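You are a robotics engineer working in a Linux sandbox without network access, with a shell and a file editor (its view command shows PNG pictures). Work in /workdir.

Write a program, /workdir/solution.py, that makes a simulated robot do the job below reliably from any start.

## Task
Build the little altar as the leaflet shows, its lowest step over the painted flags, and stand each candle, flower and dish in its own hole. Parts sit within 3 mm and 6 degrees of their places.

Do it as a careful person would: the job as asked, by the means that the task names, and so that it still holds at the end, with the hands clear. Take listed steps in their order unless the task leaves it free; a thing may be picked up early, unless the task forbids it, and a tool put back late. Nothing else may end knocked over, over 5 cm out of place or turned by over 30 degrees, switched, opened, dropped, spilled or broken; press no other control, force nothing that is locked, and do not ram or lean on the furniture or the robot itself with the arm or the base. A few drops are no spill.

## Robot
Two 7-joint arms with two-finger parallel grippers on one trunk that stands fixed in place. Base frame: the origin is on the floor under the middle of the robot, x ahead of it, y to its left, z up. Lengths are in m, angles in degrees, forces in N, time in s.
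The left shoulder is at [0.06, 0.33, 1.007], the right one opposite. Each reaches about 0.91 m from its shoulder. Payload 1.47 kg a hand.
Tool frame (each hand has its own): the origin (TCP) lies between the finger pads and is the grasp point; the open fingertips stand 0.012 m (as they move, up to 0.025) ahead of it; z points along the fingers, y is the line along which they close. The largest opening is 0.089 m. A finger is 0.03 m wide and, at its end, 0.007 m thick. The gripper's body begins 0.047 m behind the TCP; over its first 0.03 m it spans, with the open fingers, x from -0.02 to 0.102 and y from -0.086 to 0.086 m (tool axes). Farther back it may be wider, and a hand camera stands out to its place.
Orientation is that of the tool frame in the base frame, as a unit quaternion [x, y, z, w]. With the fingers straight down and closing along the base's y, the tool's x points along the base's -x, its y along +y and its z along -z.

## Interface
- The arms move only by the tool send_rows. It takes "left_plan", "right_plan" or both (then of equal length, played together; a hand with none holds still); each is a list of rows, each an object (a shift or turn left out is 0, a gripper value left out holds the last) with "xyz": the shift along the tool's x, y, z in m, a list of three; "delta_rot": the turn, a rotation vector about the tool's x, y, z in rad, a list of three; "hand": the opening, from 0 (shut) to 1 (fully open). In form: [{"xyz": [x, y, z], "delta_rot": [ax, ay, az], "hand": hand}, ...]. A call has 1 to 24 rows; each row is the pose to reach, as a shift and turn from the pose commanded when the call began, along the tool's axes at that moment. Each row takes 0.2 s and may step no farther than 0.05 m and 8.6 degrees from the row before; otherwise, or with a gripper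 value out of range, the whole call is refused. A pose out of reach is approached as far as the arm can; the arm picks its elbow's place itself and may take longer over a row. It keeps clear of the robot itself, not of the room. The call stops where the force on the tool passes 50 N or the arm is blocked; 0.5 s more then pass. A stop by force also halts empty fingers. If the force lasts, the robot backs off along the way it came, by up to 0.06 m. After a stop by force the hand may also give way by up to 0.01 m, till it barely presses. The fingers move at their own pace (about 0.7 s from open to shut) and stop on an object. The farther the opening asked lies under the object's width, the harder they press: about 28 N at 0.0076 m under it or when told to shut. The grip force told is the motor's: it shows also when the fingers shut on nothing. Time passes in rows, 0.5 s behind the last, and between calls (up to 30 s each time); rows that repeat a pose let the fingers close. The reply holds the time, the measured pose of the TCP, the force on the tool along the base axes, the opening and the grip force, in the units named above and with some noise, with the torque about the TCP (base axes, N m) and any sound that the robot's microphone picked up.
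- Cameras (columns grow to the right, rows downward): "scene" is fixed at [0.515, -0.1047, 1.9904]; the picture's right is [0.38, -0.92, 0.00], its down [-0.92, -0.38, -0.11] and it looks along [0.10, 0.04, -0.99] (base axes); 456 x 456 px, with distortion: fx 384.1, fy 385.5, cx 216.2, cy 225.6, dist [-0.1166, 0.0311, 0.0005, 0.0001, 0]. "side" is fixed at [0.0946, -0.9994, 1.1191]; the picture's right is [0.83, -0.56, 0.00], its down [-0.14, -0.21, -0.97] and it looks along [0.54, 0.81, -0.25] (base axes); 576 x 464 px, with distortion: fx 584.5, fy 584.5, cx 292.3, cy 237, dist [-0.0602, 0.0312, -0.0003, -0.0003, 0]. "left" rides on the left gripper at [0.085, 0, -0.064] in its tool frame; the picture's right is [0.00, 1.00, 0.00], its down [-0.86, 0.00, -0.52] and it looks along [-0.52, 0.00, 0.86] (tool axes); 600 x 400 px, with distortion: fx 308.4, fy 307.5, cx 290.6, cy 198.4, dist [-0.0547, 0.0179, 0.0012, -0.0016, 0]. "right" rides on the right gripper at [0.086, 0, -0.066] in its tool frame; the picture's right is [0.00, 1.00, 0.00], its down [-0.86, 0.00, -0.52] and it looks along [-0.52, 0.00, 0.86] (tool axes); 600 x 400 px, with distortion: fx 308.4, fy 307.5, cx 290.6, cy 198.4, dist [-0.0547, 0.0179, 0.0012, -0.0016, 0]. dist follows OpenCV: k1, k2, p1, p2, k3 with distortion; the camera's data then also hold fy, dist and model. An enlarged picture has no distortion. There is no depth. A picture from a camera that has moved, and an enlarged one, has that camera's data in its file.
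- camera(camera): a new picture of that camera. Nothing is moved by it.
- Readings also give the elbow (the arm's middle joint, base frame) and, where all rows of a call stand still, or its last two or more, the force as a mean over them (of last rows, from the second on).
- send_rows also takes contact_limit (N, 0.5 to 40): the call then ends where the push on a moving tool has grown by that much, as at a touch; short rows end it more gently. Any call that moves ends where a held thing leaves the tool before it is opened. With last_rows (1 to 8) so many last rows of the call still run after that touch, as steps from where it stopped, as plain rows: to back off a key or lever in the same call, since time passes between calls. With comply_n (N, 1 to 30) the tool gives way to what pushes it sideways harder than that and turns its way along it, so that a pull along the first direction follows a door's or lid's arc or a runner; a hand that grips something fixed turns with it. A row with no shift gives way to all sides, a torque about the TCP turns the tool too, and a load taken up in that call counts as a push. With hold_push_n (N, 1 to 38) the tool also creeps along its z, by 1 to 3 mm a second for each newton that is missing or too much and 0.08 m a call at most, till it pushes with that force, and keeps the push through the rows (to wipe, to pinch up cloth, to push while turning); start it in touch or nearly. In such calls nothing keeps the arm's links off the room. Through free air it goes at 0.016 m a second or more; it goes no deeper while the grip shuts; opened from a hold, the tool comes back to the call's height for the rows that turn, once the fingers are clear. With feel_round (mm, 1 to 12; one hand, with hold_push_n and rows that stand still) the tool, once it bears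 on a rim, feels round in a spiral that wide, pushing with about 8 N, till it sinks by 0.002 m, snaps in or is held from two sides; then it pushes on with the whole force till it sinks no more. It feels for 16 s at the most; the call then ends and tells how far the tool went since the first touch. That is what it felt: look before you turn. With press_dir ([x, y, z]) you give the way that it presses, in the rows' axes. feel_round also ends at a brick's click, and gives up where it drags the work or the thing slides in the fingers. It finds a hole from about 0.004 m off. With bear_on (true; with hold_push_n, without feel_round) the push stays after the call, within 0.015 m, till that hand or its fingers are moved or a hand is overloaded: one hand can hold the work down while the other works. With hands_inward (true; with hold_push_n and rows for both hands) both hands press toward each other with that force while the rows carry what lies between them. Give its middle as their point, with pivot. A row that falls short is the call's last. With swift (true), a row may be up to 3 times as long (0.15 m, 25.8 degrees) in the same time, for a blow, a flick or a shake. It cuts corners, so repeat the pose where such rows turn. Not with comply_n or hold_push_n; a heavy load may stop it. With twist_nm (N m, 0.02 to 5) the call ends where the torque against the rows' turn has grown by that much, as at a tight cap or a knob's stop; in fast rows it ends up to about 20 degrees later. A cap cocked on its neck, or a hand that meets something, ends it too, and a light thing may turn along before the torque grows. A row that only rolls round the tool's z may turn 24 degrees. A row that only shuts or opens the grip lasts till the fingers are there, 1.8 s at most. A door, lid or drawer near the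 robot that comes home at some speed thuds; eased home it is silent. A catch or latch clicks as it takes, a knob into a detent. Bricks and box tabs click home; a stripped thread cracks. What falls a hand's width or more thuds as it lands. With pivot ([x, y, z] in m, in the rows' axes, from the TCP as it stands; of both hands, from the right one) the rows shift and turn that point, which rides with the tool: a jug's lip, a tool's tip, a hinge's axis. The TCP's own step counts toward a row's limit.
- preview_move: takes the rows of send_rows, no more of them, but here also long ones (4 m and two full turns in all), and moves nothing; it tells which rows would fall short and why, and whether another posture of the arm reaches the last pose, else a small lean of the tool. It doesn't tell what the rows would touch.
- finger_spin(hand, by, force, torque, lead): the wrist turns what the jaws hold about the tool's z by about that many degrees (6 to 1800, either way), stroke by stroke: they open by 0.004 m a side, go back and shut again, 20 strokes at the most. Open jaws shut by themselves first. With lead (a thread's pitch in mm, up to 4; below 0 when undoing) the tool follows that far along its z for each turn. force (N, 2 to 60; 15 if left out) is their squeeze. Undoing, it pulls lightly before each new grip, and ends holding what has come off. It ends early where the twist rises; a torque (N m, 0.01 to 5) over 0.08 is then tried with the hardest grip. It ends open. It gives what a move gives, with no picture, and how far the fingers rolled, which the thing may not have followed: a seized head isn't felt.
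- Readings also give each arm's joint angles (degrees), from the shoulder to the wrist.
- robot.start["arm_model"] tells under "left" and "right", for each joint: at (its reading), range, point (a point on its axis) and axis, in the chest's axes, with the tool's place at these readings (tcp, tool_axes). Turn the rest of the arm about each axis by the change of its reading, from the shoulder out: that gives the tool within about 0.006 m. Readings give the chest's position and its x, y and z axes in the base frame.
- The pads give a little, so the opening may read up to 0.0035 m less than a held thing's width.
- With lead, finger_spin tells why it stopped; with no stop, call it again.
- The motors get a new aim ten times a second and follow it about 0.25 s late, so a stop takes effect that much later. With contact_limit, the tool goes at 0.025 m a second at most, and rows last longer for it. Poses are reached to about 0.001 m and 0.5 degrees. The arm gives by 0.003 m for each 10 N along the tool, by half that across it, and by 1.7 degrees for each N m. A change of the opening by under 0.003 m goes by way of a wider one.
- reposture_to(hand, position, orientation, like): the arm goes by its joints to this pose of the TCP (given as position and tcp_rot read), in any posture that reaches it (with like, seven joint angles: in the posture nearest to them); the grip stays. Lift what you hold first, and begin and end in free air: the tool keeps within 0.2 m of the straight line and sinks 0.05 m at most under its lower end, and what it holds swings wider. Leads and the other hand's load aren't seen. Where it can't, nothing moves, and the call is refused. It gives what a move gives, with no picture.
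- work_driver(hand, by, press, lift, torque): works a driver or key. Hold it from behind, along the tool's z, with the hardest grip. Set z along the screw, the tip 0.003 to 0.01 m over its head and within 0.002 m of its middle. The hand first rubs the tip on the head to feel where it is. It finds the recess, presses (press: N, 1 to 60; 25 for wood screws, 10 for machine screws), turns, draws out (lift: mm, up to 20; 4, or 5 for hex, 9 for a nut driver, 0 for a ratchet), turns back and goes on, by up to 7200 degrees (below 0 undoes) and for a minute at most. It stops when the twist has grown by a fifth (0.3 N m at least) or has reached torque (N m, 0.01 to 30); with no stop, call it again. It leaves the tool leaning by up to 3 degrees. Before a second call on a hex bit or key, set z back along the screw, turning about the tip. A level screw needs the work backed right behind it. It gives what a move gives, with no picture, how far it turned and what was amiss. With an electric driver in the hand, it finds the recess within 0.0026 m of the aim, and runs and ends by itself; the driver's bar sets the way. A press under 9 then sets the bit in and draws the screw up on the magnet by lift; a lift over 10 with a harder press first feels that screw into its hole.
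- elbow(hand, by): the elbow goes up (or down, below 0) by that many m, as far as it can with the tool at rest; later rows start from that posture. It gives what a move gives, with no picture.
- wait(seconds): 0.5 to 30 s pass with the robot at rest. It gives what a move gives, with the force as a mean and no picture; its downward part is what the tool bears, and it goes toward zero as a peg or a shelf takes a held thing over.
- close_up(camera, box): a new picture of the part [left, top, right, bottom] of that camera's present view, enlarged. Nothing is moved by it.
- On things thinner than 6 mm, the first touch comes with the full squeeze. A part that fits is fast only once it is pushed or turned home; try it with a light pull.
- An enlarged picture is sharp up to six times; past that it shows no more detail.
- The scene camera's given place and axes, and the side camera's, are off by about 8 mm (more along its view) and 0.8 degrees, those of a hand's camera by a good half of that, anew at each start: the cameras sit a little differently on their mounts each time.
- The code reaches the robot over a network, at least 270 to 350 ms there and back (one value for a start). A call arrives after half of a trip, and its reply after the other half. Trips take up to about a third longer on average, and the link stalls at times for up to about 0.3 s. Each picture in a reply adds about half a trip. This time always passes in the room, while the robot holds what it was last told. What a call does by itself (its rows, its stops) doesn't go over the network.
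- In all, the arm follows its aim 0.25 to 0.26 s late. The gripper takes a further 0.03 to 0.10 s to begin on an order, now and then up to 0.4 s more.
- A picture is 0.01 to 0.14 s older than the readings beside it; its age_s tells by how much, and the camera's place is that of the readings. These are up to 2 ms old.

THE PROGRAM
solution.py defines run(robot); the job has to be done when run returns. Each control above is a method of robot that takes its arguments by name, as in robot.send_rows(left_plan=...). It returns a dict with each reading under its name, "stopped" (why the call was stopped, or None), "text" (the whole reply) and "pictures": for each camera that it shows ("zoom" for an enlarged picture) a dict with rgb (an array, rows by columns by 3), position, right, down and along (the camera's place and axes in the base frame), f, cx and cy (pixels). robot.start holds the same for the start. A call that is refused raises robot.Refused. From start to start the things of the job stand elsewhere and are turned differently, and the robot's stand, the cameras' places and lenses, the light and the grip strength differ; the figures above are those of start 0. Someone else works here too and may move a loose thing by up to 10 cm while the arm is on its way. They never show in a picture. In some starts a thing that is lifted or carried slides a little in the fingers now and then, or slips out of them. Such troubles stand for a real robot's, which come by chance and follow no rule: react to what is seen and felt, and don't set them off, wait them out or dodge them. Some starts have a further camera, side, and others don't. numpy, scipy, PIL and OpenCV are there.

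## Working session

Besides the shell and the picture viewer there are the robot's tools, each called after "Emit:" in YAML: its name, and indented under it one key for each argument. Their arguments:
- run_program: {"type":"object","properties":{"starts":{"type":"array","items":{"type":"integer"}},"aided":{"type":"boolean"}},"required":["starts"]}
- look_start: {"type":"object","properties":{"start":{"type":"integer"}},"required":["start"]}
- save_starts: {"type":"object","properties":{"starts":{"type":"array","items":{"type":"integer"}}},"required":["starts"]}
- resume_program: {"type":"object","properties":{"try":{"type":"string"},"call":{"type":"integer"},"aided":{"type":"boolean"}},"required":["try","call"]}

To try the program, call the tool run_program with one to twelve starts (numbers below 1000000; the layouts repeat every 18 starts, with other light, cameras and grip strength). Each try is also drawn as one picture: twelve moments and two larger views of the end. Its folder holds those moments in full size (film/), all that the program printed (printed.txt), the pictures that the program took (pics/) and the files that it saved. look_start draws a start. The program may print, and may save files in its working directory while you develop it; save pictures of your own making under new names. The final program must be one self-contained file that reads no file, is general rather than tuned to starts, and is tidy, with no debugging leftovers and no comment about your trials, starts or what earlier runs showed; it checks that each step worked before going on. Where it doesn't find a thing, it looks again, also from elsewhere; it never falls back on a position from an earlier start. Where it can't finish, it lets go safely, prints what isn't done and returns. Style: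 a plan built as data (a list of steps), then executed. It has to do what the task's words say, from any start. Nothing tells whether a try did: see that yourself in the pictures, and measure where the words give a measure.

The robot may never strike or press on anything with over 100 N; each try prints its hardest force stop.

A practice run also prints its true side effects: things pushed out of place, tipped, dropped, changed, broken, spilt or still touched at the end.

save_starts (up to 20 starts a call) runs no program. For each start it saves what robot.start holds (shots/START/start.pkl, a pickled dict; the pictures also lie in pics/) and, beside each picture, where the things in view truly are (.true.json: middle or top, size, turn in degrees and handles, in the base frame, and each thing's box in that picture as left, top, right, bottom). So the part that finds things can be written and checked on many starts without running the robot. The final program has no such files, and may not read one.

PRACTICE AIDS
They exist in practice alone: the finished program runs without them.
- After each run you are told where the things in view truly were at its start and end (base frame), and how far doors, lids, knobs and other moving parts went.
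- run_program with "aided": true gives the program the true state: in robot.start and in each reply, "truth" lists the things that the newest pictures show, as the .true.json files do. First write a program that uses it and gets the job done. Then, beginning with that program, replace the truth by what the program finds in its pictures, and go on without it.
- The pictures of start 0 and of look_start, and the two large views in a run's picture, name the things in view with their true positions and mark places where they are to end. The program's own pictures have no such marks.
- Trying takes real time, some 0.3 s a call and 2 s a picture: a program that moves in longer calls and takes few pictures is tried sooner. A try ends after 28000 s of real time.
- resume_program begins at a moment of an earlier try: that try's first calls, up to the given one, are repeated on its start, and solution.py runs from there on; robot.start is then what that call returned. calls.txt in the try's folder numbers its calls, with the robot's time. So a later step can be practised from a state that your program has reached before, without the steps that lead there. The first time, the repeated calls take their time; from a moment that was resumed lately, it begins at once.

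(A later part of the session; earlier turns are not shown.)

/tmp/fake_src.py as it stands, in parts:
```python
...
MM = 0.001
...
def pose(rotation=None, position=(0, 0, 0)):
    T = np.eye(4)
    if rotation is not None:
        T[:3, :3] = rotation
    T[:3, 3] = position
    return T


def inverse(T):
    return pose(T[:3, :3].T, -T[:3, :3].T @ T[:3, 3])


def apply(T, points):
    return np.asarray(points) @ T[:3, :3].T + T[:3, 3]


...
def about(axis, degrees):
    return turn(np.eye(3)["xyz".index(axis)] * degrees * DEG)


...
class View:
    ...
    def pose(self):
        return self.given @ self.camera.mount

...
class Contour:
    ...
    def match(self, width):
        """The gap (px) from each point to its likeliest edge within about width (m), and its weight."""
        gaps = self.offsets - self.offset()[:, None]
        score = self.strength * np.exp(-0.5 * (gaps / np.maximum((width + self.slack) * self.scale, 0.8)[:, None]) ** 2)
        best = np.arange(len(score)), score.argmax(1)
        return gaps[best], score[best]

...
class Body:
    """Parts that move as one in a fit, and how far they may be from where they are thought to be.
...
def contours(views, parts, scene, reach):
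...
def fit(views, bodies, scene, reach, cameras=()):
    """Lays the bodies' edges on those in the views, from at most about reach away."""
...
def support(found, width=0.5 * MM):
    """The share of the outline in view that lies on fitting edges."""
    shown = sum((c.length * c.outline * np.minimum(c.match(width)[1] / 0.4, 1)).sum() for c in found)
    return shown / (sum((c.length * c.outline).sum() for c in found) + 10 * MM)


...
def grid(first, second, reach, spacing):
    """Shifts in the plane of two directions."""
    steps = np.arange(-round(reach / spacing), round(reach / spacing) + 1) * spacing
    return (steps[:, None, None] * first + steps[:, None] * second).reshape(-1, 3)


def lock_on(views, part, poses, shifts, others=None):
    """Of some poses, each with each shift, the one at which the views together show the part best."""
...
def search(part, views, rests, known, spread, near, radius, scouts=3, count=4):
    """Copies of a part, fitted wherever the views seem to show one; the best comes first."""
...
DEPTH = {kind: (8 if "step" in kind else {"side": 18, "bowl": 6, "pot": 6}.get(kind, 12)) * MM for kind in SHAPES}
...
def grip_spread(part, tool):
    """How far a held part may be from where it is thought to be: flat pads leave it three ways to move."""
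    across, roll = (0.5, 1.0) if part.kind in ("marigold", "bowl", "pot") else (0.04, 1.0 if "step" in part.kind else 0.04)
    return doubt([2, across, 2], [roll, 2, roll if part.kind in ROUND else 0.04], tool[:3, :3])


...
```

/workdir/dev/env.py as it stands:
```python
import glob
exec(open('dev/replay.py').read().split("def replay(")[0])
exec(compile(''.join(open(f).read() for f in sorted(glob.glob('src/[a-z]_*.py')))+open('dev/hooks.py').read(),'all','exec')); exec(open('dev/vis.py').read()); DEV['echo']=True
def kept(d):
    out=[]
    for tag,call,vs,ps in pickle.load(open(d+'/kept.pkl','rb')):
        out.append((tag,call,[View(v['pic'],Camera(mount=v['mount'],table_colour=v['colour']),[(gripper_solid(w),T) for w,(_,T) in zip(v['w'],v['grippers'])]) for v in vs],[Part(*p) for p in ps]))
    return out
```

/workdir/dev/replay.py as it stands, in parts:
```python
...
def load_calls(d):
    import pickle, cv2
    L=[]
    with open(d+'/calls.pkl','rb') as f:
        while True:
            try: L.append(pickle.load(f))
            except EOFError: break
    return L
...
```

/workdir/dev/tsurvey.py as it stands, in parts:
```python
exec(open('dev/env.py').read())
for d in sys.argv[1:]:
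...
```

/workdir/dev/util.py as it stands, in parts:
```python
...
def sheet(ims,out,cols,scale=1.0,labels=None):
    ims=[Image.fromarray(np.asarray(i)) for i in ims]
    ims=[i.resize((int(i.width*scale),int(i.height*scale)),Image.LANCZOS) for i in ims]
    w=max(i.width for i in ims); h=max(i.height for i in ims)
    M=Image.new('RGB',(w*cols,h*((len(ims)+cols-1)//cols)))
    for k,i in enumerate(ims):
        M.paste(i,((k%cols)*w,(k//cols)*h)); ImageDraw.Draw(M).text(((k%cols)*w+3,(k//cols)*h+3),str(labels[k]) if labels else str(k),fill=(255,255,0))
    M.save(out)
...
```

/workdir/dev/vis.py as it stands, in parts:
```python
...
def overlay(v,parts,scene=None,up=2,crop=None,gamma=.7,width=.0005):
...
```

View /workdir/v/a.png

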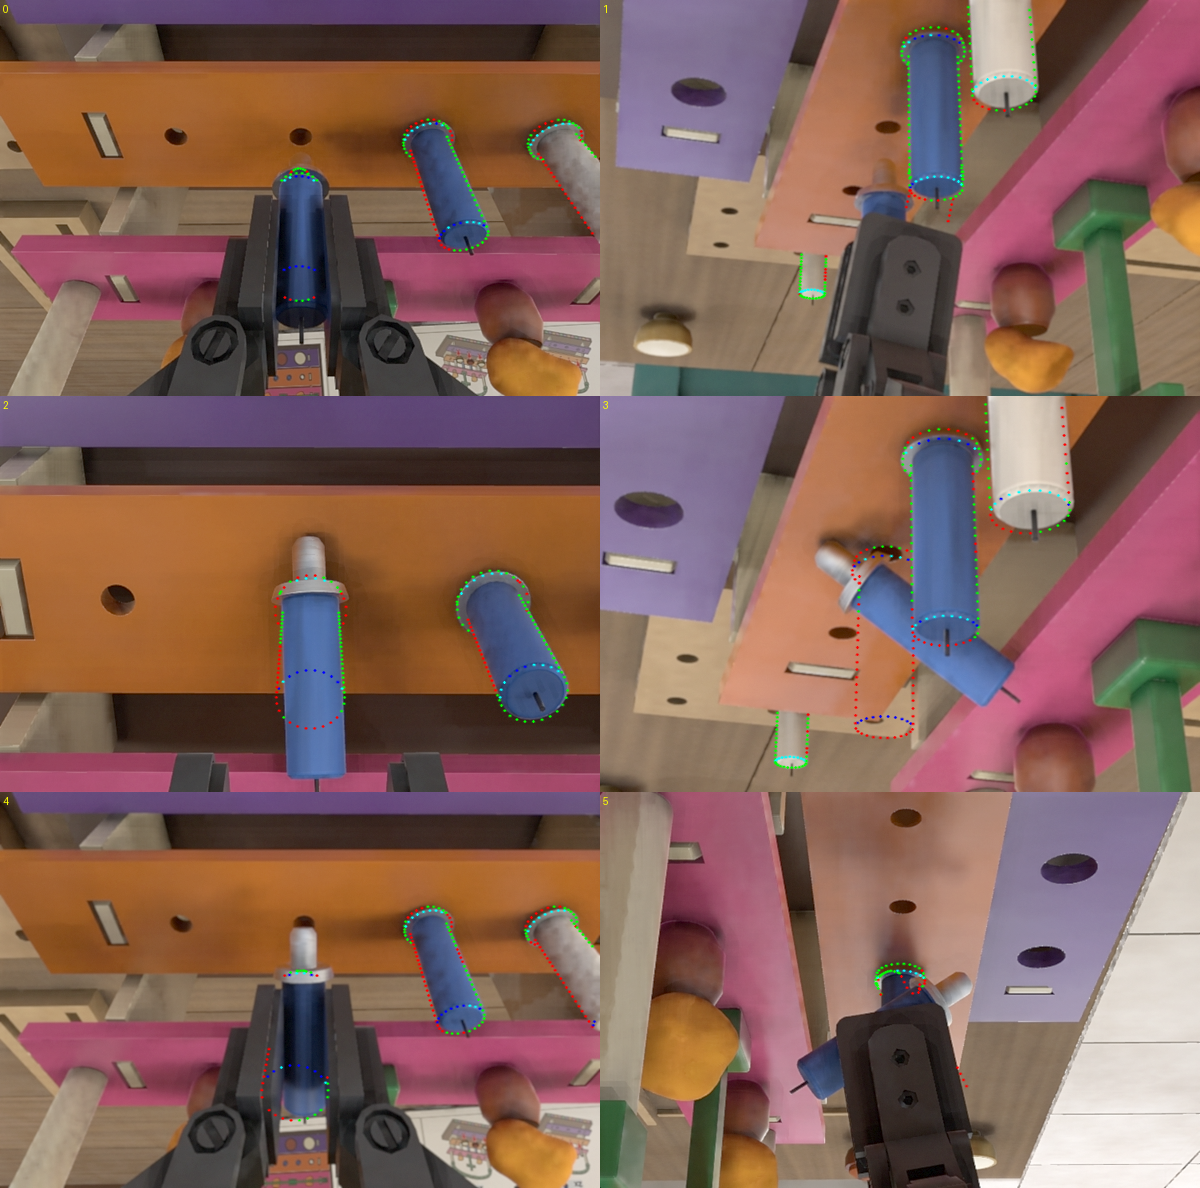

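```bash
cd /workdir; cat > /tmp/b.py <<'E'
import re,glob,numpy as np,sys,collections
D=collections.defaultdict(list)
for f in sorted(glob.glob('runs/%s_start*/log.txt'%sys.argv[1])):
    step=None
    for l in open(f):
        if '==' in l: step=l.split('== ')[1].strip(); first=True
        if 'slid?' in l: sl=l.split('slid? ')[1].strip()
        m=re.search(r'gauge (\S+) \((.*?)\) (\S+) \((.*?)\)',l)
        if m and first:
            first=False; v=np.array(re.split('[ |]',m[2]),float); a=np.array(re.split('[ |]',m[4]),float)
            D[step.split(' at')[0]].append((float(m[1]),float(m[3])))
            if np.abs(v).max()>2 or np.abs(a).max()>2: print(f.split('/')[1],l[:5],step[6:],'|',m[0],'| slid?',sl)
for k,v in D.items():
    v=np.array(v); print(k,'part',np.percentile(v[:,0],[0,50,100]).round(2),'carrier',np.percentile(v[:,1],[0,50,100]).round(2))
E
python3 /tmp/b.py 011; grep -h misfit runs/011*/log.txt | awk '{print $6}' | sort -n | head -12 | tr '\n' ' '
```

```text
011_start1 [145  purple step at (-60, 0, 52) | gauge 0.94 (0.1 -0.3 -0.4|-4.4 0.2 0.1) 0.75 (0.4 -0.2 0.3|0.0 -0.0 0.1) | slid? 0.45 0.91 (0.1 -0.1 -0.6|-4.3 0.0 0.1)
011_start1 [260  yellow marigold at (60, -60, 120) | gauge 0.87 (-1.2 -2.3 -0.4|-0.3 0.9 -0.1) 0.91 (0.1 -0.1 -0.5|-0.0 0.0 -0.6) | slid? 0.78 0.75 (-0.5 -1.4 -0.5|2.1 -0.7 -0.0)
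011_start1 [319  green arch at (60, 0, 190) | gauge 0.86 (0.0 1.7 0.5|-0.2 -0.0 -0.0) 0.68 (-1.1 3.7 -0.5|0.0 0.0 0.1) | slid? 0.86 0.86 (0.1 -1.9 1.1|-0.0 0.1 -0.1)
011_start1 [340  white candle at (0, 72, 90) | gauge 0.69 (0.0 0.0 2.0|0.0 2.0 -0.0) 0.72 (-0.1 -2.9 0.3|-0.0 0.0 0.1) | slid? 0.66 0.49 (-3.4 0.1 11.7|-0.4 -19.5 0.0)
011_start1 [400  white candle at (0, -72, 90) | gauge 0.5 (0.5 -0.0 2.3|0.0 0.6 0.0) 0.76 (0.2 -0.7 0.1|0.0 0.0 0.0) | slid? 0.5 0.38 (17.8 -0.3 -11.0|-0.4 -18.2 -0.1)
011_start1 [422  cream bowl at (-60, 68, 60) | gauge 0.83 (0.2 -0.2 1.1|0.8 -2.3 0.1) 0.9 (0.5 0.3 -0.2|-0.0 0.0 0.1) | slid? 0.85 0.85 (0.5 -0.5 1.4|1.2 -2.8 -0.0)
011_start10 [238  yellow marigold at (60, 60, 120) | gauge 0.9 (-0.2 -0.1 -2.1|-0.3 0.3 -0.0) 0.97 (0.3 -0.4 0.8|0.0 0.0 0.1) | slid? 0.87 0.87 (-0.5 -0.3 -3.0|-1.8 0.7 0.0)
011_start10 [399  white candle at (0, -72, 90) | gauge 0.69 (-0.7 0.0 2.3|-0.0 -0.2 -0.0) 0.84 (0.2 -0.7 0.0|-0.0 0.0 0.1) | slid? 0.54 0.53 (1.8 -0.0 5.2|-0.4 -25.9 -0.0)
011_start10 [425  cream bowl at (-60, 68, 60) | gauge 0.9 (2.3 0.2 1.0|0.0 0.6 0.2) 0.91 (0.0 -0.5 0.1|-0.0 -0.0 0.2) | slid? 0.86 0.71 (4.7 -0.0 4.2|-0.3 -17.5 -0.1)
011_start13 [51 p wood side at (0, -100, 22) | gauge 0.9 (0.3 0.0 -2.8|-0.0 -1.8 0.0) 0.72 (-1.0 -1.1 -0.1|0.0 -0.0 0.1) | slid? 0.9 0.9 (1.1 0.2 -3.2|-0.2 -2.0 0.2)
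011_start13 [123  wood side at (0, 100, 22) | gauge 0.82 (-1.0 0.0 2.4|-0.0 -0.1 0.0) 0.88 (-0.1 -1.4 -0.5|-0.0 -0.0 0.1) | slid? 0.82 0.82 (-0.7 0.2 2.7|-0.2 -0.2 0.1)
011_start13 [187  pink step at (60, 0, 112) | gauge 0.98 (-0.0 3.0 -2.5|-3.0 0.1 -0.1) 0.48 (-0.3 0.2 -0.1|-0.0 0.0 -0.0) | slid? 0.68 0.98 (-0.0 3.0 -2.9|-3.1 0.3 -0.1)
011_start2 [211  green cross at (60, 0, 120) | gauge 0.85 (0.0 0.0 2.3|-0.3 0.0 -0.0) 0.98 (-0.5 -0.3 -0.6|0.0 -0.0 -0.2) | slid? 0.77 0.76 (0.0 1.3 2.5|-0.3 0.0 -0.0)
011_start3 [170  purple step at (-60, 0, 52) | gauge 0.95 (-0.0 -1.1 2.5|-0.1 0.0 -0.0) 0.72 (0.3 0.7 0.2|0.0 -0.0 0.1) | slid? 0.75 0.74 (-0.1 -0.9 2.4|-0.1 -0.1 0.0)
011_start3 [339  green arch at (60, 0, 190) | gauge 0.89 (-0.0 0.5 -2.9|-0.0 -0.0 -0.0) 0.69 (-1.1 0.2 0.2|-0.0 0.0 0.4) | slid? 0.89 0.89 (-0.1 0.9 -1.5|-0.1 -0.1 0.0)
011_start3 [362  white candle at (0, 72, 90) | gauge 0.68 (-2.1 0.0 1.2|-0.0 -0.8 -0.0) 0.81 (1.0 0.9 0.3|-0.0 -0.0 -0.7) | slid? 0.66 0.57 (-3.1 -0.0 9.8|-0.1 -20.0 -0.1)
011_start3 [401  blue candle at (0, -24, 90) | gauge 0.59 (-2.2 0.0 1.3|-0.0 -1.2 -0.0) 0.82 (0.2 0.0 -0.0|0.0 -0.0 0.0) | slid? 0.55 0.59 (-3.9 0.0 4.2|0.1 8.1 0.0)
011_start3 [423  white candle at (0, -72, 90) | gauge 0.69 (-2.1 0.0 0.9|-0.0 -0.3 -0.0) 0.8 (0.0 -0.2 -0.1|0.0 -0.0 0.0) | slid? 0.65 0.67 (17.0 -0.3 -12.5|-0.2 -12.4 -0.0)
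011_start4 [146  purple step at (-60, 0, 52) | gauge 0.95 (0.0 1.2 -0.7|-3.6 -0.1 0.0) 0.63 (-0.9 -1.0 0.6|0.0 0.0 -0.0) | slid? 0.93 0.93 (0.1 1.5 -0.8|-3.6 -0.1 0.0)
011_start6 [143  purple step at (-60, 0, 52) | gauge 0.95 (-0.0 -2.1 -0.6|0.2 0.1 -0.0) 0.8 (0.7 -0.4 0.3|0.0 0.0 0.3) | slid? 0.95 0.95 (-0.0 -2.2 -0.9|0.3 0.1 -0.0)
011_start6 [257  yellow marigold at (60, -60, 120) | gauge 0.91 (-1.3 -2.3 -1.7|-0.3 0.4 0.1) 0.96 (-1.2 -0.7 -1.3|-0.0 -0.0 -0.2) | slid? 0.84 0.8 (-0.1 -0.8 -0.7|1.6 -0.1 0.0)
011_start6 [356  blue candle at (0, 24, 90) | gauge 0.7 (-2.4 0.0 1.3|-0.0 -0.6 0.0) 0.85 (0.1 0.1 0.3|0.0 0.0 0.1) | slid? 0.68 0.69 (0.5 -0.0 4.5|-0.2 -15.0 0.0)
011_start8 [148  purple step at (-60, 0, 52) | gauge 0.95 (0.0 0.2 -0.3|-3.6 -0.2 0.0) 0.75 (-0.2 -0.1 -0.1|0.0 0.0 0.0) | slid? 0.95 0.95 (0.2 0.3 -0.2|-3.7 -0.2 0.1)
011_start8 [181  orange step at (0, 0, 82) | gauge 0.99 (0.0 -0.2 -1.0|-2.8 -0.2 0.0) 0.7 (-1.0 0.6 0.4|-0.0 0.0 -0.0) | slid? 0.97 0.97 (0.2 -0.4 -0.9|-2.9 -0.1 0.1)
011_start8 [295  wood post at (60, 118, 120) | gauge 0.85 (-0.8 -0.2 -2.1|0.0 -0.0 0.0) 0.86 (-1.6 0.9 -0.8|0.0 0.0 -0.0) | slid? 0.81 0.81 (0.8 0.2 -0.8|0.1 -0.4 0.0)
011_start8 [436  cream bowl at (-60, 68, 60) | gauge 0.82 (2.0 -0.3 -0.8|0.3 -2.8 0.3) 0.89 (0.1 -0.5 0.0|-0.0 0.0 -0.0) | slid? 0.74 0.84 (1.9 -0.4 -0.6|0.2 -2.9 0.1)
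011_start9 [354  blue candle at (0, 24, 90) | gauge 0.57 (-0.6 0.0 2.4|-0.0 -0.7 -0.0) 0.77 (0.2 -0.2 0.2|-0.0 0.0 0.0) | slid? 0.54 0.6 (0.0 -0.0 9.3|-0.4 -19.2 -0.0)
011_start9 [375  blue candle at (0, -24, 90) | gauge 0.61 (16.4 -0.3 -11.5|-0.2 -12.7 0.0) 0.73 (-0.1 -0.2 0.2|-0.0 -0.0 -0.0) | slid? 0.43 0.61 (16.2 -0.3 -11.0|-0.2 -13.1 0.0)
mount wood side part [0.79 0.88 0.91] carrier [0.65 0.76 0.88]
mount purple step part [0.94 0.95 0.96] carrier [0.63 0.72 0.8 ]
mount orange step part [0.94 0.98 0.99] carrier [0.56 0.64 0.73]
mount pink step part [0.23 0.98 0.99] carrier [0.3  0.55 0.73]
mount green cross part [0.78 0.83 0.86] carrier [0.96 0.97 0.98]
mount yellow marigold part [0.87 0.9  0.92] carrier [0.91 0.96 0.98]
mount wood post part [0.83 0.87 0.9 ] carrier [0.77 0.87 0.94]
mount green arch part [0.86 0.88 0.91] carrier [0.54 0.68 0.74]
mount white candle part [0.5  0.68 0.81] carrier [0.68 0.77 0.87]
mount blue candle part [0.53 0.6  0.73] carrier [0.72 0.8  0.88]
mount cream bowl part [0.82 0.89 0.93] carrier [0.86 0.92 0.95]
mount red pot part [0.82 0.84 0.86] carrier [0.84 0.87 0.9 ]
0.36 0.4 0.46 0.46 0.47 0.47 0.48 0.49 0.5 0.5 0.5 0.5 
```

```bash
cd /workdir; export OMP_NUM_THREADS=1; cat > /tmp/a.py <<'E'
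exec(open('dev/env.py').read())
import collections
for s in (13,3,7,9):
    L=load_calls('runs/011_start%d'%s)
    last={}
    print('##',s)
    for i,(n,kw,r) in enumerate(L):
        if isinstance(r,str) or not r.get('truth'): continue
        T=r['truth']; T=T['things'] if isinstance(T,dict) else T
        for t in T:
            if any(k in t['name'] for k in ('pot','bowl','dish','incense','arch')) and 'marig' not in t['name'] and 'post' not in t['name']:
                key=t['name']; c=tuple(np.round(t['centre'],3))
                if not any(np.linalg.norm(np.subtract(c,o))<0.004 for o in last.setdefault(key,[])):
                    last[key].append(c); print(i,key,np.array(c))
    if s==3: break
P=sorted(glob.glob('runs/011_start13/pics/*_zoom.png'))
print(P[-3:])
sheet([cv2.imread(p)[...,::-1] for p in (P[-3],P[-5])],'v/a.png',2)
E
python3 /tmp/a.py
```

```text
## 13
0 gourd bowl [0.61 0.06 0.75]
65 gourd bowl [0.61 0.06 0.77]
66 gourd bowl [0.57 0.46 0.76]
67 gourd bowl [0.57 0.46 0.75]
## 3
0 gourd bowl [0.64 0.06 0.75]
62 gourd bowl [0.57 0.1  0.75]
92 gourd bowl [0.57 0.1  0.77]
93 gourd bowl [0.58 0.44 0.77]
94 gourd bowl [0.57 0.44 0.75]
485 gourd bowl [ 0.57 -0.15  0.84]
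486 gourd bowl [ 0.57 -0.15  0.82]
491 gourd bowl [ 0.57 -0.15  0.82]
492 gourd bowl [ 0.57 -0.15  0.81]
['runs/011_start13/pics/533_zoom.png', 'runs/011_start13/pics/539_zoom.png', 'runs/011_start13/pics/543_zoom.png']
```

View /workdir/v/a.png

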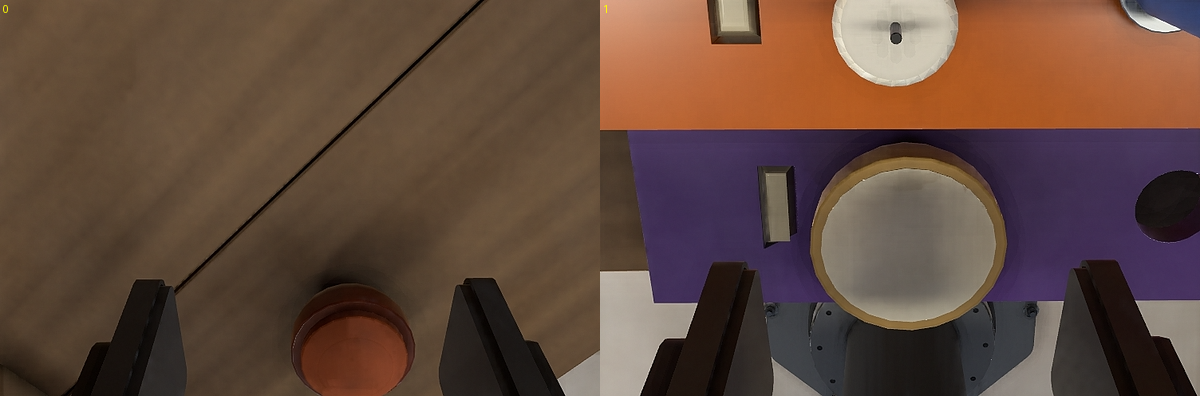

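```bash
cd /workdir; export OMP_NUM_THREADS=1; (for s in 1 3 10 8; do python3 dev/replay.py runs/011_start$s >/dev/null 2>&1; done) & (for s in 2 6 13; do python3 dev/replay.py runs/011_start$s >/dev/null 2>&1; done) ; wait; ls -la runs/011*/kept.pkl
```

```text
Still running in the background as job /tmp/bash_jobs.1000/0c3a026c4f12 (pid 3726).
```

```bash
cd /workdir; cat dev/fake.py
```

```text
"""Kinematic stand-in for the robot, to shake out logic errors offline. usage: fake.py start [events]"""
import sys, glob, os
src=''.join(open(f).read() for f in sorted(glob.glob('src/[a-z]_*.py')))+open('dev/hooks.py').read()
src=src.replace("        super().__init__(pieces)\n        samples = []","        super().__init__(pieces); self.holes=holes\n        samples = []")
open('/tmp/fake_src.py','w').write(src); exec(compile(src,'/tmp/fake_src.py','exec'))
exec(open('dev/vis.py').read())
TC=np.array([91,71,53.])
def rgb_of(name):
    line=COLOURS[name][2]; a,b,l=line[len(line)//2] if len(line)>2 else np.mean(line,0); g=l-(a+b)/3
    return np.clip((np.exp([g+a,g,g+b])-.03)*TC,0,255)
def faces(solid):
    if not hasattr(solid,'F'):
        solid.F=[]
        for k,(h,pl) in enumerate(zip(solid.hulls,solid.planes)):
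            for p in pl:
                v=h.points[np.abs(h.points@p[:3]+p[3])<2e-6]
                if len(v)>2: solid.F.append((k,p,v))
    return solid.F
def render(T,f,c,size,items):
    S=2; W,H=size[0]*S,size[1]*S; f=f*S; c=(np.array(c)+.5)*S-.5
    im=np.full((H,W,3),170,np.float32); iz=np.zeros((H,W),np.float32); I=inverse(T)
    def poly(v,n,d,col,bias=1):
        if v[:,2].min()<.01:
            hull=v[cv2.convexHull((v@np.linalg.svd(n[None])[2][1:].T).astype(np.float32),returnPoints=False)[:,0]]; out=[]
            for a,b in zip(hull,np.roll(hull,-1,0)):
                if a[2]>=.01: out.append(a)
                if (a[2]>=.01)!=(b[2]>=.01): out.append(a+(b-a)*(.01-a[2])/(b[2]-a[2]))
            if len(out)<3: return
            v=np.array(out)
        u=v[:,:2]/v[:,2:]*f+c; lo=np.maximum(u.min(0).astype(int)-1,0); hi=np.minimum(u.max(0).astype(int)+2,[W,H])
        if (hi<=lo).any(): return
        m=np.zeros((hi[1]-lo[1],hi[0]-lo[0]),np.uint8); cv2.fillPoly(m,[cv2.convexHull(((u-lo)*16).round().astype(np.int32))],1,8,4)
        z=-(n[0]*(np.arange(lo[0],hi[0])-c[0])/f+n[2]+n[1]*(np.arange(lo[1],hi[1])[:,None]-c[1])/f)/d
        z=np.clip(z,1/v[:,2].max(),1/v[:,2].min())*bias
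        sl=np.s_[lo[1]:hi[1],lo[0]:hi[0]]; m=(m>0)&(z>iz[sl]); iz[sl][m]=z[m]; im[sl][m]=col
    for solid,P,name in items:
        M=I@P
        for k,p,v in faces(solid):
            n=M[:3,:3]@p[:3]; d=p[3]-n@M[:3,3]
            if d<=1e-5: continue
            nm=(120,105,100) if k<2 and str(name) in('white','blue','yellow') else name
            col=rgb_of(nm) if isinstance(nm,str) else np.array(nm,float); nw=P[:3,:3]@p[:3]
            poly(apply(M,v),n,d,col*(.8+.2*nw[2]-.08*nw[0]+.04*nw[1]))
            if abs(p[2])>.999:
                for h in getattr(solid,'holes',()): poly(apply(M,np.c_[h*MM,np.full(len(h),v[0,2])]),n,d,col*.3,1.0005)
    im=cv2.GaussianBlur(cv2.resize(im,size,interpolation=cv2.INTER_AREA),(0,0),.6)
    return np.clip(im+np.random.randn(*im.shape)*2,0,255).astype(np.uint8)
class Fake:
    class Refused(Exception): pass
    def __init__(s,start,events=''):
        s.rng=np.random.default_rng(start); s.events=dict(e.split('=') for e in events.split(',') if e)
        st=pickle.load(open(f'shots/{start%18}/start.pkl','rb')); s.st=st; s.clock=0
        s.T={h:pose(Rotation.from_quat(st[h+'_tcp_rot']).as_matrix(),st[h+'_position']) for h in HANDS}; s.w={h:.089 for h in HANDS}
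        s.lens={k:View(p,Camera()) for k,p in st['pictures'].items()}
        s.eye={h:inverse(s.T[h])@s.lens[h].given for h in HANDS}
        s.err={k:moved(pose(),s.rng.normal(size=6)*np.r_[[.004]*3,[.4*DEG]*3]) for k in s.lens}
        s.P=[Part(*p) for p in pickle.load(open(f'dev/cal{start}.pkl','rb'))[1]]; s.base=s.P[0]; s.on=[]
        dz=.74-s.base.pose[2,3]
        for p in s.P:
            p.pose[2,3]+=dz
            if 'step' not in p.kind: p.pose=pose(about('z',heading(p.pose)),(*p.pose[:2,3],.74+[k[3] for k in KIT if k[1]==p.kind][0]*MM))
        B=lambda x,y,z,c:(Solid([box(x,y,z)]),pose(),c)
        s.fix=[B((530,1150),(-640,590),(700,740),TC),B((575,715),(-390,-250),(740,756),(140,115,85)),B((765,925),(-340,-260),(740,760),(95,75,48)),
               B((654,662),(145,385),(740,752),(150,125,95)),B((818,826),(145,385),(740,752),(150,125,95)),B((940,1130),(-250,200),(740,741),(220,220,215))]
        s.flag=Solid([box((-105.3,-105),(-120,120),(8,16))]); s.held={}; s.slots=[a[1] for a in PLAN if a[0]=='mount']; s.start=s.reply(); s.start['pictures']=st['pictures']; s.grips=0
    def reply(s,stopped=None,text=''):
        r=dict(stopped=stopped,text=text,pictures={},clock=s.clock)
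        for h in HANDS: r.update({h+'_position':s.T[h][:3,3].tolist(),h+'_tcp_rot':Rotation.from_matrix(s.T[h][:3,:3]).as_quat().tolist(),h+'_grip_width':s.w[h],h+'_joint angles':Posture(h,s.T[h]).joints.tolist(),h+'_contact_force':[0,0,0]})
        return r
    def wait(s,seconds): s.clock+=seconds; return s.reply()
    def elbow(s,hand,by): return s.reply()
    def reposture_to(s,hand,position,orientation,like):
        s.clock+=3; s.T[hand]=pose(Rotation.from_quat(orientation).as_matrix(),position)
        if hand in s.held: s.held[hand][0].pose=s.T[hand]@s.held[hand][1]
        return s.reply()
    def close_up(s,camera,box):
        L=s.lens[camera]; G=s.T[camera]@s.eye[camera] if camera in HANDS else L.given; k=L.size[0]/(box[2]-box[0]); c=(L.centre-box[:2])*k
        assert box[0]>=0 and box[1]>=0 and box[2]<=L.size[0] and box[3]<=L.size[1]
        items=s.fix+[(p.shape,p.pose,p.colour) for p in s.P]+[(s.flag,s.base.pose,(200,30,120))]+[(Solid([globals()['box'](*zip(a,b)) for a,b in gripper_boxes(s.w[h])[:-1]/MM]),s.T[h],(40,38,36)) for h in HANDS]
        r=s.reply(); r['pictures']={'zoom':dict(rgb=render(G@s.err[camera],L.f*k,c,tuple(int(v) for v in L.size),items),f=L.f*k,cx=c[0],cy=c[1],position=G[:3,3],right=G[:3,0],down=G[:3,1],along=G[:3,2])}
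        return r
    def seat_of(s,p):
        c=[nearest_alike(p.kind,s.base.pose@pose(None,np.array(sl.place)*MM),p.pose) for sl in s.slots if sl.kind==p.kind]
        return min(c,key=lambda T:np.linalg.norm(T[:3,3]-p.pose[:3,3])) if c else None
    def fingers(s,h,w):
        if h in s.held:
            if w>s.w[h]:
                p=s.held.pop(h)[0]; T=s.seat_of(p); d=difference(p.pose,T)
                if np.linalg.norm(d[:3])<.003:
                    if p not in s.on: s.on.append(p); print('   fake: seated',p.kind,change(p.pose,T))
                    p.pose=T
                else: print('   fake: released',p.kind,p.pose[:3,3],'tilt %.0f'%tilt(p.pose))
                s.w[h]=w
            return
        if w<s.w[h]:
            for p in s.P:
                q=apply(inverse(s.T[h]),p.skin); q=q[(np.abs(q[:,0])<.015)&(q[:,2]<.023)&(q[:,2]>-.016)&(np.abs(q[:,1])<s.w[h]/2+.001)]
                if len(q) and np.ptp(q[:,1])>max(w,.002):
                    off=(q[:,1].max()+q[:,1].min())/2; s.w[h]=np.ptp(q[:,1]); G=shifted(inverse(s.T[h])@p.pose,[0,-off*(p not in s.on),0]); s.held[h]=(p,G); s.grips+=1; s.rows=0
                    print('   fake: gripped',p.kind,'off %.1f'%(off/MM)); return
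        s.w[h]=w
    def event(s,h):
        e=s.events.get(str(s.grips))
        if h not in s.held or not e: return
        s.rows+=1; kind,n,*a=e.split(':'); a=[float(v) for v in a]
        if s.rows!=int(n): return
        p,G=s.held[h]
        if kind=='slide': s.held[h]=(p,pose(about('y',a[2]),(a[0]*MM,0,a[1]*MM))@G); print('   fake: SLIDE')
        if kind=='move': q=s.P[int(a[0])]; D=moved(q.pose,np.r_[a[1]*MM,a[2]*MM,0,0,0,a[3]*DEG])@inverse(q.pose); print('   fake: MOVE',q.kind); [setattr(r,'pose',D@r.pose) for r in [q]+(s.on if q is s.base else [])]
        if kind=='drop':
            R=about('z',a[2])@about('y',a[3])@about('x',a[4] if len(a)>4 else 0); p.pose=pose(R,(a[0],a[1],.74-(p.shape.corners@R[2]).min())); del s.held[h]; s.w[h]=0; print('   fake: DROP',p.kind); return 'the held thing left the tool'
    def send_rows(s,left_plan=None,right_plan=None,contact_limit=None,**kw):
        h='left' if left_plan else 'right'; rows=left_plan or right_plan; O=s.T[h]; last=pose(); assert 1<=len(rows)<=24
        for r in rows:
            D=pose(turn(r['delta_rot']),r['xyz']); d=difference(D,last); last=D
            if np.linalg.norm(d[:3])>.05 or np.linalg.norm(d[3:])>8.6*DEG: raise s.Refused('step too long %s'%d)
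        s.clock+=.9; text=''
        for r in rows:
            T=O@pose(turn(r['delta_rot']),r['xyz']); s.clock+=.2
            if not Posture(h,T).spare>0: print('   fake: OUT OF REACH',h,describe(h,T)); return s.reply(None,'out of reach')
            if 'hand' in r: s.fingers(h,r['hand']*.089)
            before=s.T[h]; s.T[h]=T; e=s.event(h)
            if e: return s.reply(e)
            p=None
            if h in s.held:
                p,G=s.held[h]; N=T@G
                if p in s.on and N[2,3]-p.pose[2,3]<.002:
                    N=pose(about('z',heading(N)),(*N[:2,3],p.pose[2,3])); D=N@inverse(p.pose)
                    for q in [s.base]+s.on: q.pose=D@q.pose
                else:
                    if p in s.on: s.on.remove(p)
                    down=T[2,3]<before[2,3]-1e-5; p.pose=N; S=s.seat_of(p); floor=.74+N[2,3]-p.cloud[:,2].min()
                    if np.linalg.norm((S-N)[:2,3])<.02:
                        ends=p.shape.cloud[p.shape.cloud[:,2]<p.shape.cloud[:,2].min()+.001]
                        floor=S[2,3]+(DEPTH[p.kind] if np.linalg.norm((apply(S,ends)-apply(N,ends))[:,:2],axis=1).max()>.0018 else 0)
                    if down and N[2,3]<floor:
                        s.T[h]=shifted(T,(floor-N[2,3])*UP); p.pose=s.T[h]@G
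                        if not contact_limit: print('   fake: CRASH load',p.kind)
                        return s.reply('touch')
                    for q in s.P:
                        if q is not p and not contact_limit and overlap(p,q): print('   fake: load hits',q.kind)
            for q in s.P:
                if q is not p and np.linalg.norm(q.middle-T[:3,3])<.3:
                    x=apply(inverse(T),q.skin); b=gripper_boxes(s.w[h])
                    g=np.maximum(b[:,:1]-x,x-b[:,1:]).max(2).min()
                    if g<-.0005:
                        print('   fake: gripper hits',q.kind,'%.1f'%(g/MM))
                        if contact_limit: s.T[h]=before; return s.reply('touch')
            a=arms_apart(arm_balls('left',s.T['left']),arm_balls('right',s.T['right']))
            if a<0: print('   fake: ARMS %.0f'%(a/MM))
        return s.reply()
if __name__=='__main__':
    DEV['echo']=True; K=[]; DEV['keep']=lambda tag,views,parts:K.extend(overlay(v,parts,up=1) for v in views)
    F=Fake(int(sys.argv[1]),sys.argv[2] if len(sys.argv)>2 else '')
    try: run(F)
    finally:
        if K: sheet(K[-12:],'v/a.png',3)
        print(len(F.on),'mounted')
```

```bash
cd /workdir; export OMP_NUM_THREADS=1; cat > /tmp/a.py <<'E'
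exec(open('dev/env.py').read())
rows=[]
for s in (1,2,3,6,8,10,13,9):
    for tag,call,vs,ps in kept('runs/011_start%d'%s):
        if tag!='misfit': continue
        p=ps[-1]; f=contours(vs,[p],ps,.0025)
        rows.append((support(f),s,call,p.kind,p.colour,vs,ps,[round(support([c]),2) for c in f]))
rows.sort(key=lambda r:r[0])
import collections
D=collections.defaultdict(list)
for r in rows: D[r[4]+' '+r[3]].append(round(r[0],2))
for k,v in D.items(): print(k,np.array(v))
seen=set(); ims=[]
for r in rows[1:]:
    if r[3]+r[4] in seen or len(ims)>=6: continue
    seen.add(r[3]+r[4]); print(r[:5],r[7]); ims+=[overlay(v,[r[6][-1]],r[6],up=1) for v in r[5]]
sheet(ims,'v/a.png',2)
E
python3 /tmp/a.py
```

```text
blue candle [0.34 0.79 0.8  0.8  0.81 0.81 0.82 0.83 0.83 0.84 0.84 0.84 0.84 0.86 0.87 0.88]
cream bowl [0.39 0.46 0.47 0.47 0.48 0.48 0.49 0.5  0.5  0.51 0.52 0.52 0.56]
red pot [0.49 0.5  0.5  0.51 0.53 0.53]
wood post [0.59 0.63 0.63 0.64 0.65 0.66 0.67 0.68 0.68 0.68 0.69 0.69 0.7  0.7  0.7  0.72]
yellow marigold [0.6  0.61 0.66 0.68 0.68 0.7  0.7  0.7  0.71 0.75 0.76 0.77 0.78 0.8  0.8  0.81]
white candle [0.74 0.74 0.76 0.77 0.77 0.77 0.78 0.78 0.79 0.79 0.8  0.82 0.82 0.83 0.85]
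green cross [0.76 0.76 0.77 0.78 0.78 0.79 0.79 0.8 ]
wood side [0.78 0.78 0.79 0.8  0.8  0.81 0.81 0.82 0.82 0.82 0.82 0.85 0.86 0.88 0.89 0.91]
green arch [0.85 0.87 0.87 0.87 0.88 0.89 0.9  0.92]
orange orange step [0.93 0.95 0.96 0.97 0.98 0.98 0.98 0.98]
purple purple step [0.94 0.95 0.95 0.95 0.95 0.96 0.96 0.96]
pink pink step [0.95 0.96 0.96 0.97 0.97 0.97 0.98 0.98]
(np.float64(0.3947192084640168), 2, 429, 'bowl', 'cream') [np.float64(0.38), np.float64(0.37)]
(np.float64(0.48793432672725084), 1, 450, 'pot', 'red') [np.float64(0.52), np.float64(0.39)]
(np.float64(0.5896020537326812), 9, 281, 'post', 'wood') [np.float64(0.47), np.float64(0.63)]
```

View /workdir/v/a.png

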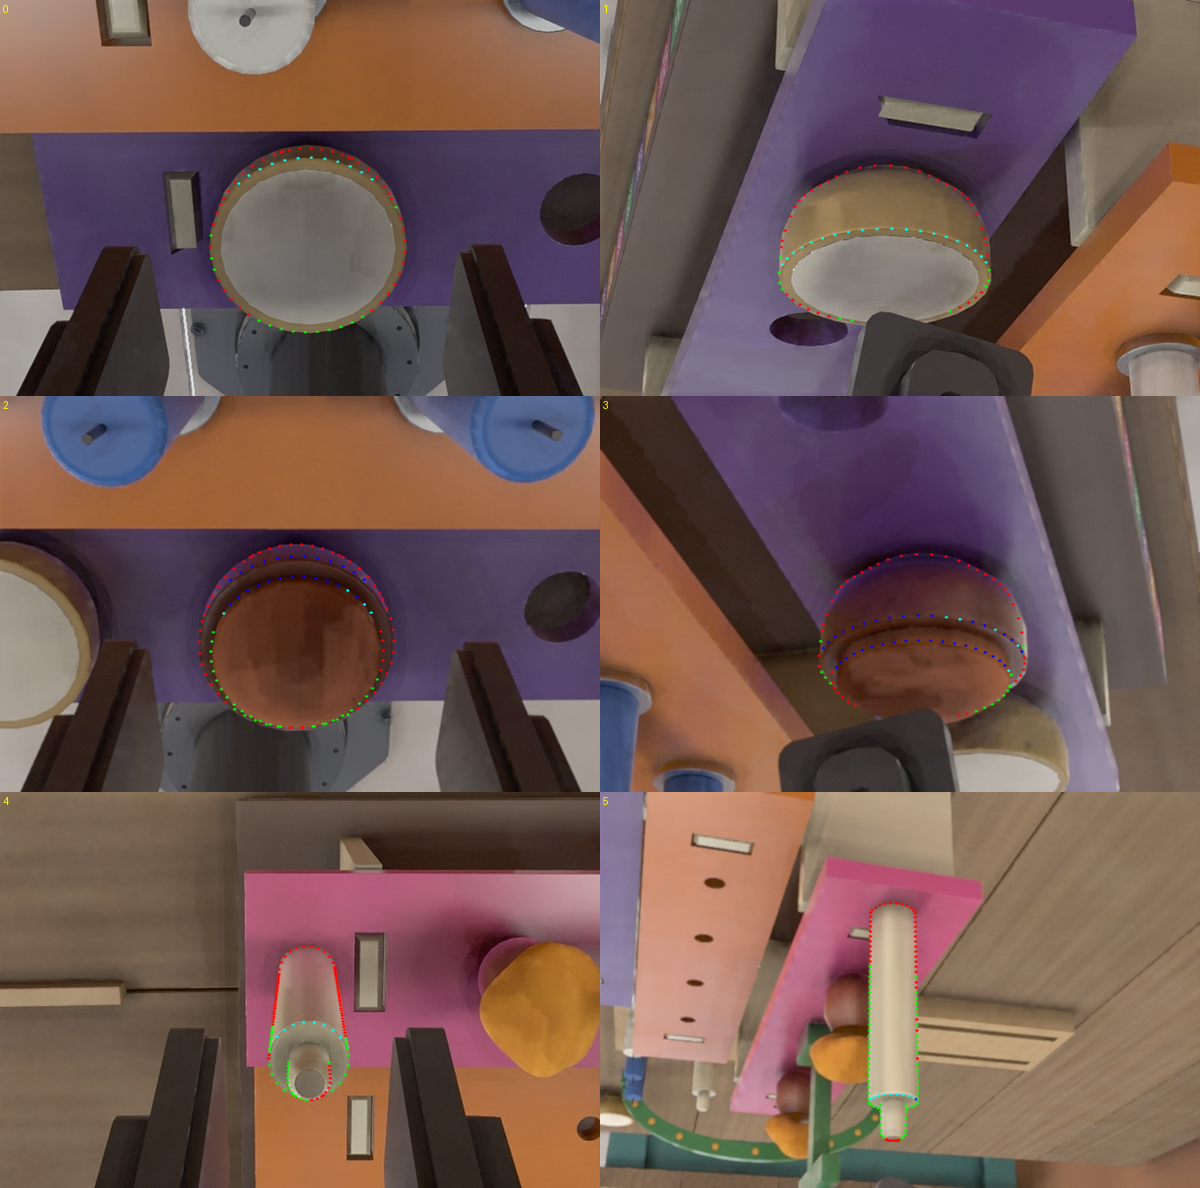

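```bash
cd /workdir; export OMP_NUM_THREADS=1; cat > dev/tg.py <<'E'
exec(open('dev/env.py').read())
import collections,copy
rng=np.random.default_rng(int(sys.argv[1]))
def evidence(found,base=0.55):
    t=0
    for c in found:
        m=np.minimum(c.match(.5*MM)[1]/.4,1)
        t+=(c.length*np.where(c.outline,m-np.where(c.painted,base,.3),.5*m-.15)).sum()
    return t/MM
cases=[]
for s in (1,2,3,6,8,10,13,9):
    K=kept('runs/011_start%d'%s)
    for (tag,call,vs,ps),nxt in zip(K,K[1:]):
        if tag=='gauge' and nxt[0]=='misfit' and (s,call)!=(9,375): cases.append((s,call,vs,ps))
out=[]
for s,call,vs,ps in cases:
    p=[q for q in ps if not q.sunk][0]; p.shaded=True
    if p.kind not in sys.argv[2].split(','): continue
    tool=min((T for _,T in vs[0].blockers),key=lambda T:np.linalg.norm(T[:3,3]-p.pose[:3,3])); others=[q for q in ps if q is not p]
    cov=grip_spread(p,tool); true=p.pose.copy(); tip=np.array([0,0,-DEPTH[p.kind]])
    e0=contours(vs,[p],ps,.0025); res=[]
    for k in range(14):
        G=pose(about('y',rng.uniform(-25,25)),(rng.uniform(-15,15)*MM,0,rng.uniform(-15,15)*MM))
        q=replace(p,pose=tool@G@inverse(tool)@true)
        q.pose=lock_on(vs,q,[q.pose],grid(tool[:3,0],tool[:3,2],.008,1.5*MM),others)
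        f=fit(vs,[Body([q],cov*4)],others,4*MM)
        err=np.linalg.norm(apply(q.pose,tip)-apply(true,tip))/MM
        if err>2.5: res.append((q.support,evidence(f),err))
    res=np.array(res+[(0,-99,0)])
    print(s,call,p.colour,p.kind,'true %.2f %.0f'%(support(e0),evidence(e0)),'| false support',res[res[:,0].argmax()].round(2),'false ev',res[res[:,1].argmax()].round(2),flush=True)
E
(python3 dev/tg.py 0 candle > /tmp/o1.txt &  python3 dev/tg.py 0 post,bowl,pot,marigold,cross > /tmp/o2.txt; wait); cat /tmp/o1.txt; awk 'NR%3==0' /tmp/o2.txt
```

```text
1 340 white candle true 0.69 39 | false support [ 0.54 19.59  3.61] false ev [ 0.54 19.59  3.61]
1 359 blue candle true 0.51 27 | false support [ 0.7  30.29  6.73] false ev [ 0.7  30.29  6.73]
1 380 blue candle true 0.64 41 | false support [ 0.64 26.83  7.17] false ev [ 0.64 26.83  7.17]
1 400 white candle true 0.49 18 | false support [ 0.57 13.48 21.93] false ev [ 0.48 17.7   2.53]
2 338 white candle true 0.63 38 | false support [ 0.4   4.87 21.19] false ev [ 0.38  5.33 20.67]
2 357 blue candle true 0.58 33 | false support [ 0.65 28.4   7.93] false ev [ 0.65 28.4   7.93]
2 378 blue candle true 0.60 33 | false support [ 0.61 27.96  3.77] false ev [ 0.61 27.96  3.77]
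2 400 white candle true 0.60 33 | false support [ 0.59 19.46  7.95] false ev [ 0.59 20.27  6.96]
3 362 white candle true 0.67 42 | false support [ 0.53 17.51  6.86] false ev [ 0.49 20.96  6.46]
3 382 blue candle true 0.60 35 | false support [ 0.63 26.09  6.53] false ev [ 0.63 26.09  6.53]
3 401 blue candle true 0.58 36 | false support [ 0.7  37.18  7.27] false ev [ 0.7  37.18  7.27]
3 423 white candle true 0.69 46 | false support [ 0.6  22.75  8.61] false ev [ 0.6  22.75  8.61]
6 337 white candle true 0.81 59 | false support [ 0.49 15.79  9.19] false ev [ 0.49 15.79  9.19]
6 356 blue candle true 0.69 48 | false support [ 0.71 40.12  7.01] false ev [ 0.71 40.12  7.01]
6 377 blue candle true 0.72 51 | false support [ 0.68 26.99  7.21] false ev [ 0.65 39.25  4.48]
6 396 white candle true 0.72 48 | false support [ 0.68 22.49 23.73] false ev [ 0.68 22.49 23.73]
8 355 white candle true 0.71 47 | false support [ 0.54 20.68  5.82] false ev [ 0.54 20.68  5.82]
8 374 blue candle true 0.60 35 | false support [ 0.66 26.26  7.14] false ev [ 0.66 26.26  7.14]
8 395 blue candle true 0.58 33 | false support [ 0.67 30.7   4.95] false ev [ 0.67 30.7   4.95]
8 414 white candle true 0.59 31 | false support [ 0.59 14.52 25.26] false ev [ 0.5  23.15  9.7 ]
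10 339 white candle true 0.67 42 | false support [ 0.48 14.38 10.87] false ev [ 0.48 14.38 10.87]
10 358 blue candle true 0.62 38 | false support [ 0.57 25.81  2.91] false ev [ 0.57 25.81  2.91]
10 379 blue candle true 0.62 34 | false support [ 0.7  41.51  2.99] false ev [ 0.7  41.51  2.99]
10 399 white candle true 0.69 43 | false support [ 0.61 17.06 23.1 ] false ev [ 0.5  17.23  5.25]
13 334 white candle true 0.66 42 | false support [ 0.57 29.67  4.34] false ev [ 0.57 29.67  4.34]
13 395 blue candle true 0.77 59 | false support [ 0.58 30.89  3.38] false ev [ 0.58 30.89  3.38]
13 417 blue candle true 0.63 39 | false support [ 0.67 31.41  7.57] false ev [ 0.67 31.41  7.57]
13 442 white candle true 0.61 37 | false support [ 0.53 12.06 27.2 ] false ev [ 0.52 26.18  6.62]
9 335 white candle true 0.58 32 | false support [ 0.56 14.42 12.72] false ev [ 0.56 14.42 12.72]
9 354 blue candle true 0.57 32 | false support [ 0.64 25.05  7.07] false ev [ 0.64 25.05  7.07]
1 260 yellow marigold true 0.87 96 | false support [ 0.74 44.94 21.87] false ev [ 0.71 57.1   6.1 ]
1 422 cream bowl true 0.83 56 | false support [ 0.68 24.63  9.05] false ev [ 0.68 24.63  9.05]
2 211 green cross true 0.85 130 | false support [  0.41 -50.21  15.06] false ev [  0.39 -39.31  37.21]
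2 278 wood post true 0.89 59 | false support [0.53 1.33 8.47] false ev [0.53 1.33 8.47]
2 443 red pot true 0.84 68 | false support [ 0.8  59.81  3.69] false ev [ 0.8  59.81  3.69]
3 258 yellow marigold true 0.89 93 | false support [ 0.7  42.99  6.27] false ev [ 0.58 44.76  8.16]
3 320 wood post true 0.84 58 | false support [  0.41 -22.82   5.47] false ev [  0.41 -22.82   5.47]
3 490 cream bowl true 0.87 68 | false support [ 0.78 45.4   4.54] false ev [ 0.78 45.4   4.54]
6 257 yellow marigold true 0.90 102 | false support [ 0.73 62.86  6.05] false ev [ 0.69 69.4   5.11]
6 418 cream bowl true 0.93 75 | false support [ 0.83 47.42  3.18] false ev [ 0.83 47.42  3.18]
8 230 green cross true 0.86 151 | false support [ 0.53 -0.74  9.97] false ev [ 0.53 -0.74  9.97]
8 295 wood post true 0.85 52 | false support [ 0.62 16.33  5.59] false ev [ 0.62 16.33  5.59]
8 456 red pot true 0.81 62 | false support [ 0.81 66.44  4.94] false ev [ 0.81 66.44  4.94]
10 238 yellow marigold true 0.88 93 | false support [ 0.64 56.1   7.61] false ev [ 0.64 56.1   7.61]
10 297 wood post true 0.88 66 | false support [0.54 2.24 9.4 ] false ev [0.54 2.24 9.4 ]
10 479 cream bowl true 0.93 80 | false support [ 0.84 49.64  2.65] false ev [ 0.84 49.64  2.65]
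13 253 yellow marigold true 0.89 125 | false support [ 0.74 93.25  7.96] false ev [ 0.74 93.25  7.96]
13 470 cream bowl true 0.92 73 | false support [ 0.82 46.28  3.53] false ev [ 0.82 46.28  3.53]
9 253 yellow marigold true 0.90 112 | false support [ 0.73 84.13  3.32] false ev [ 0.73 84.13  3.32]
```

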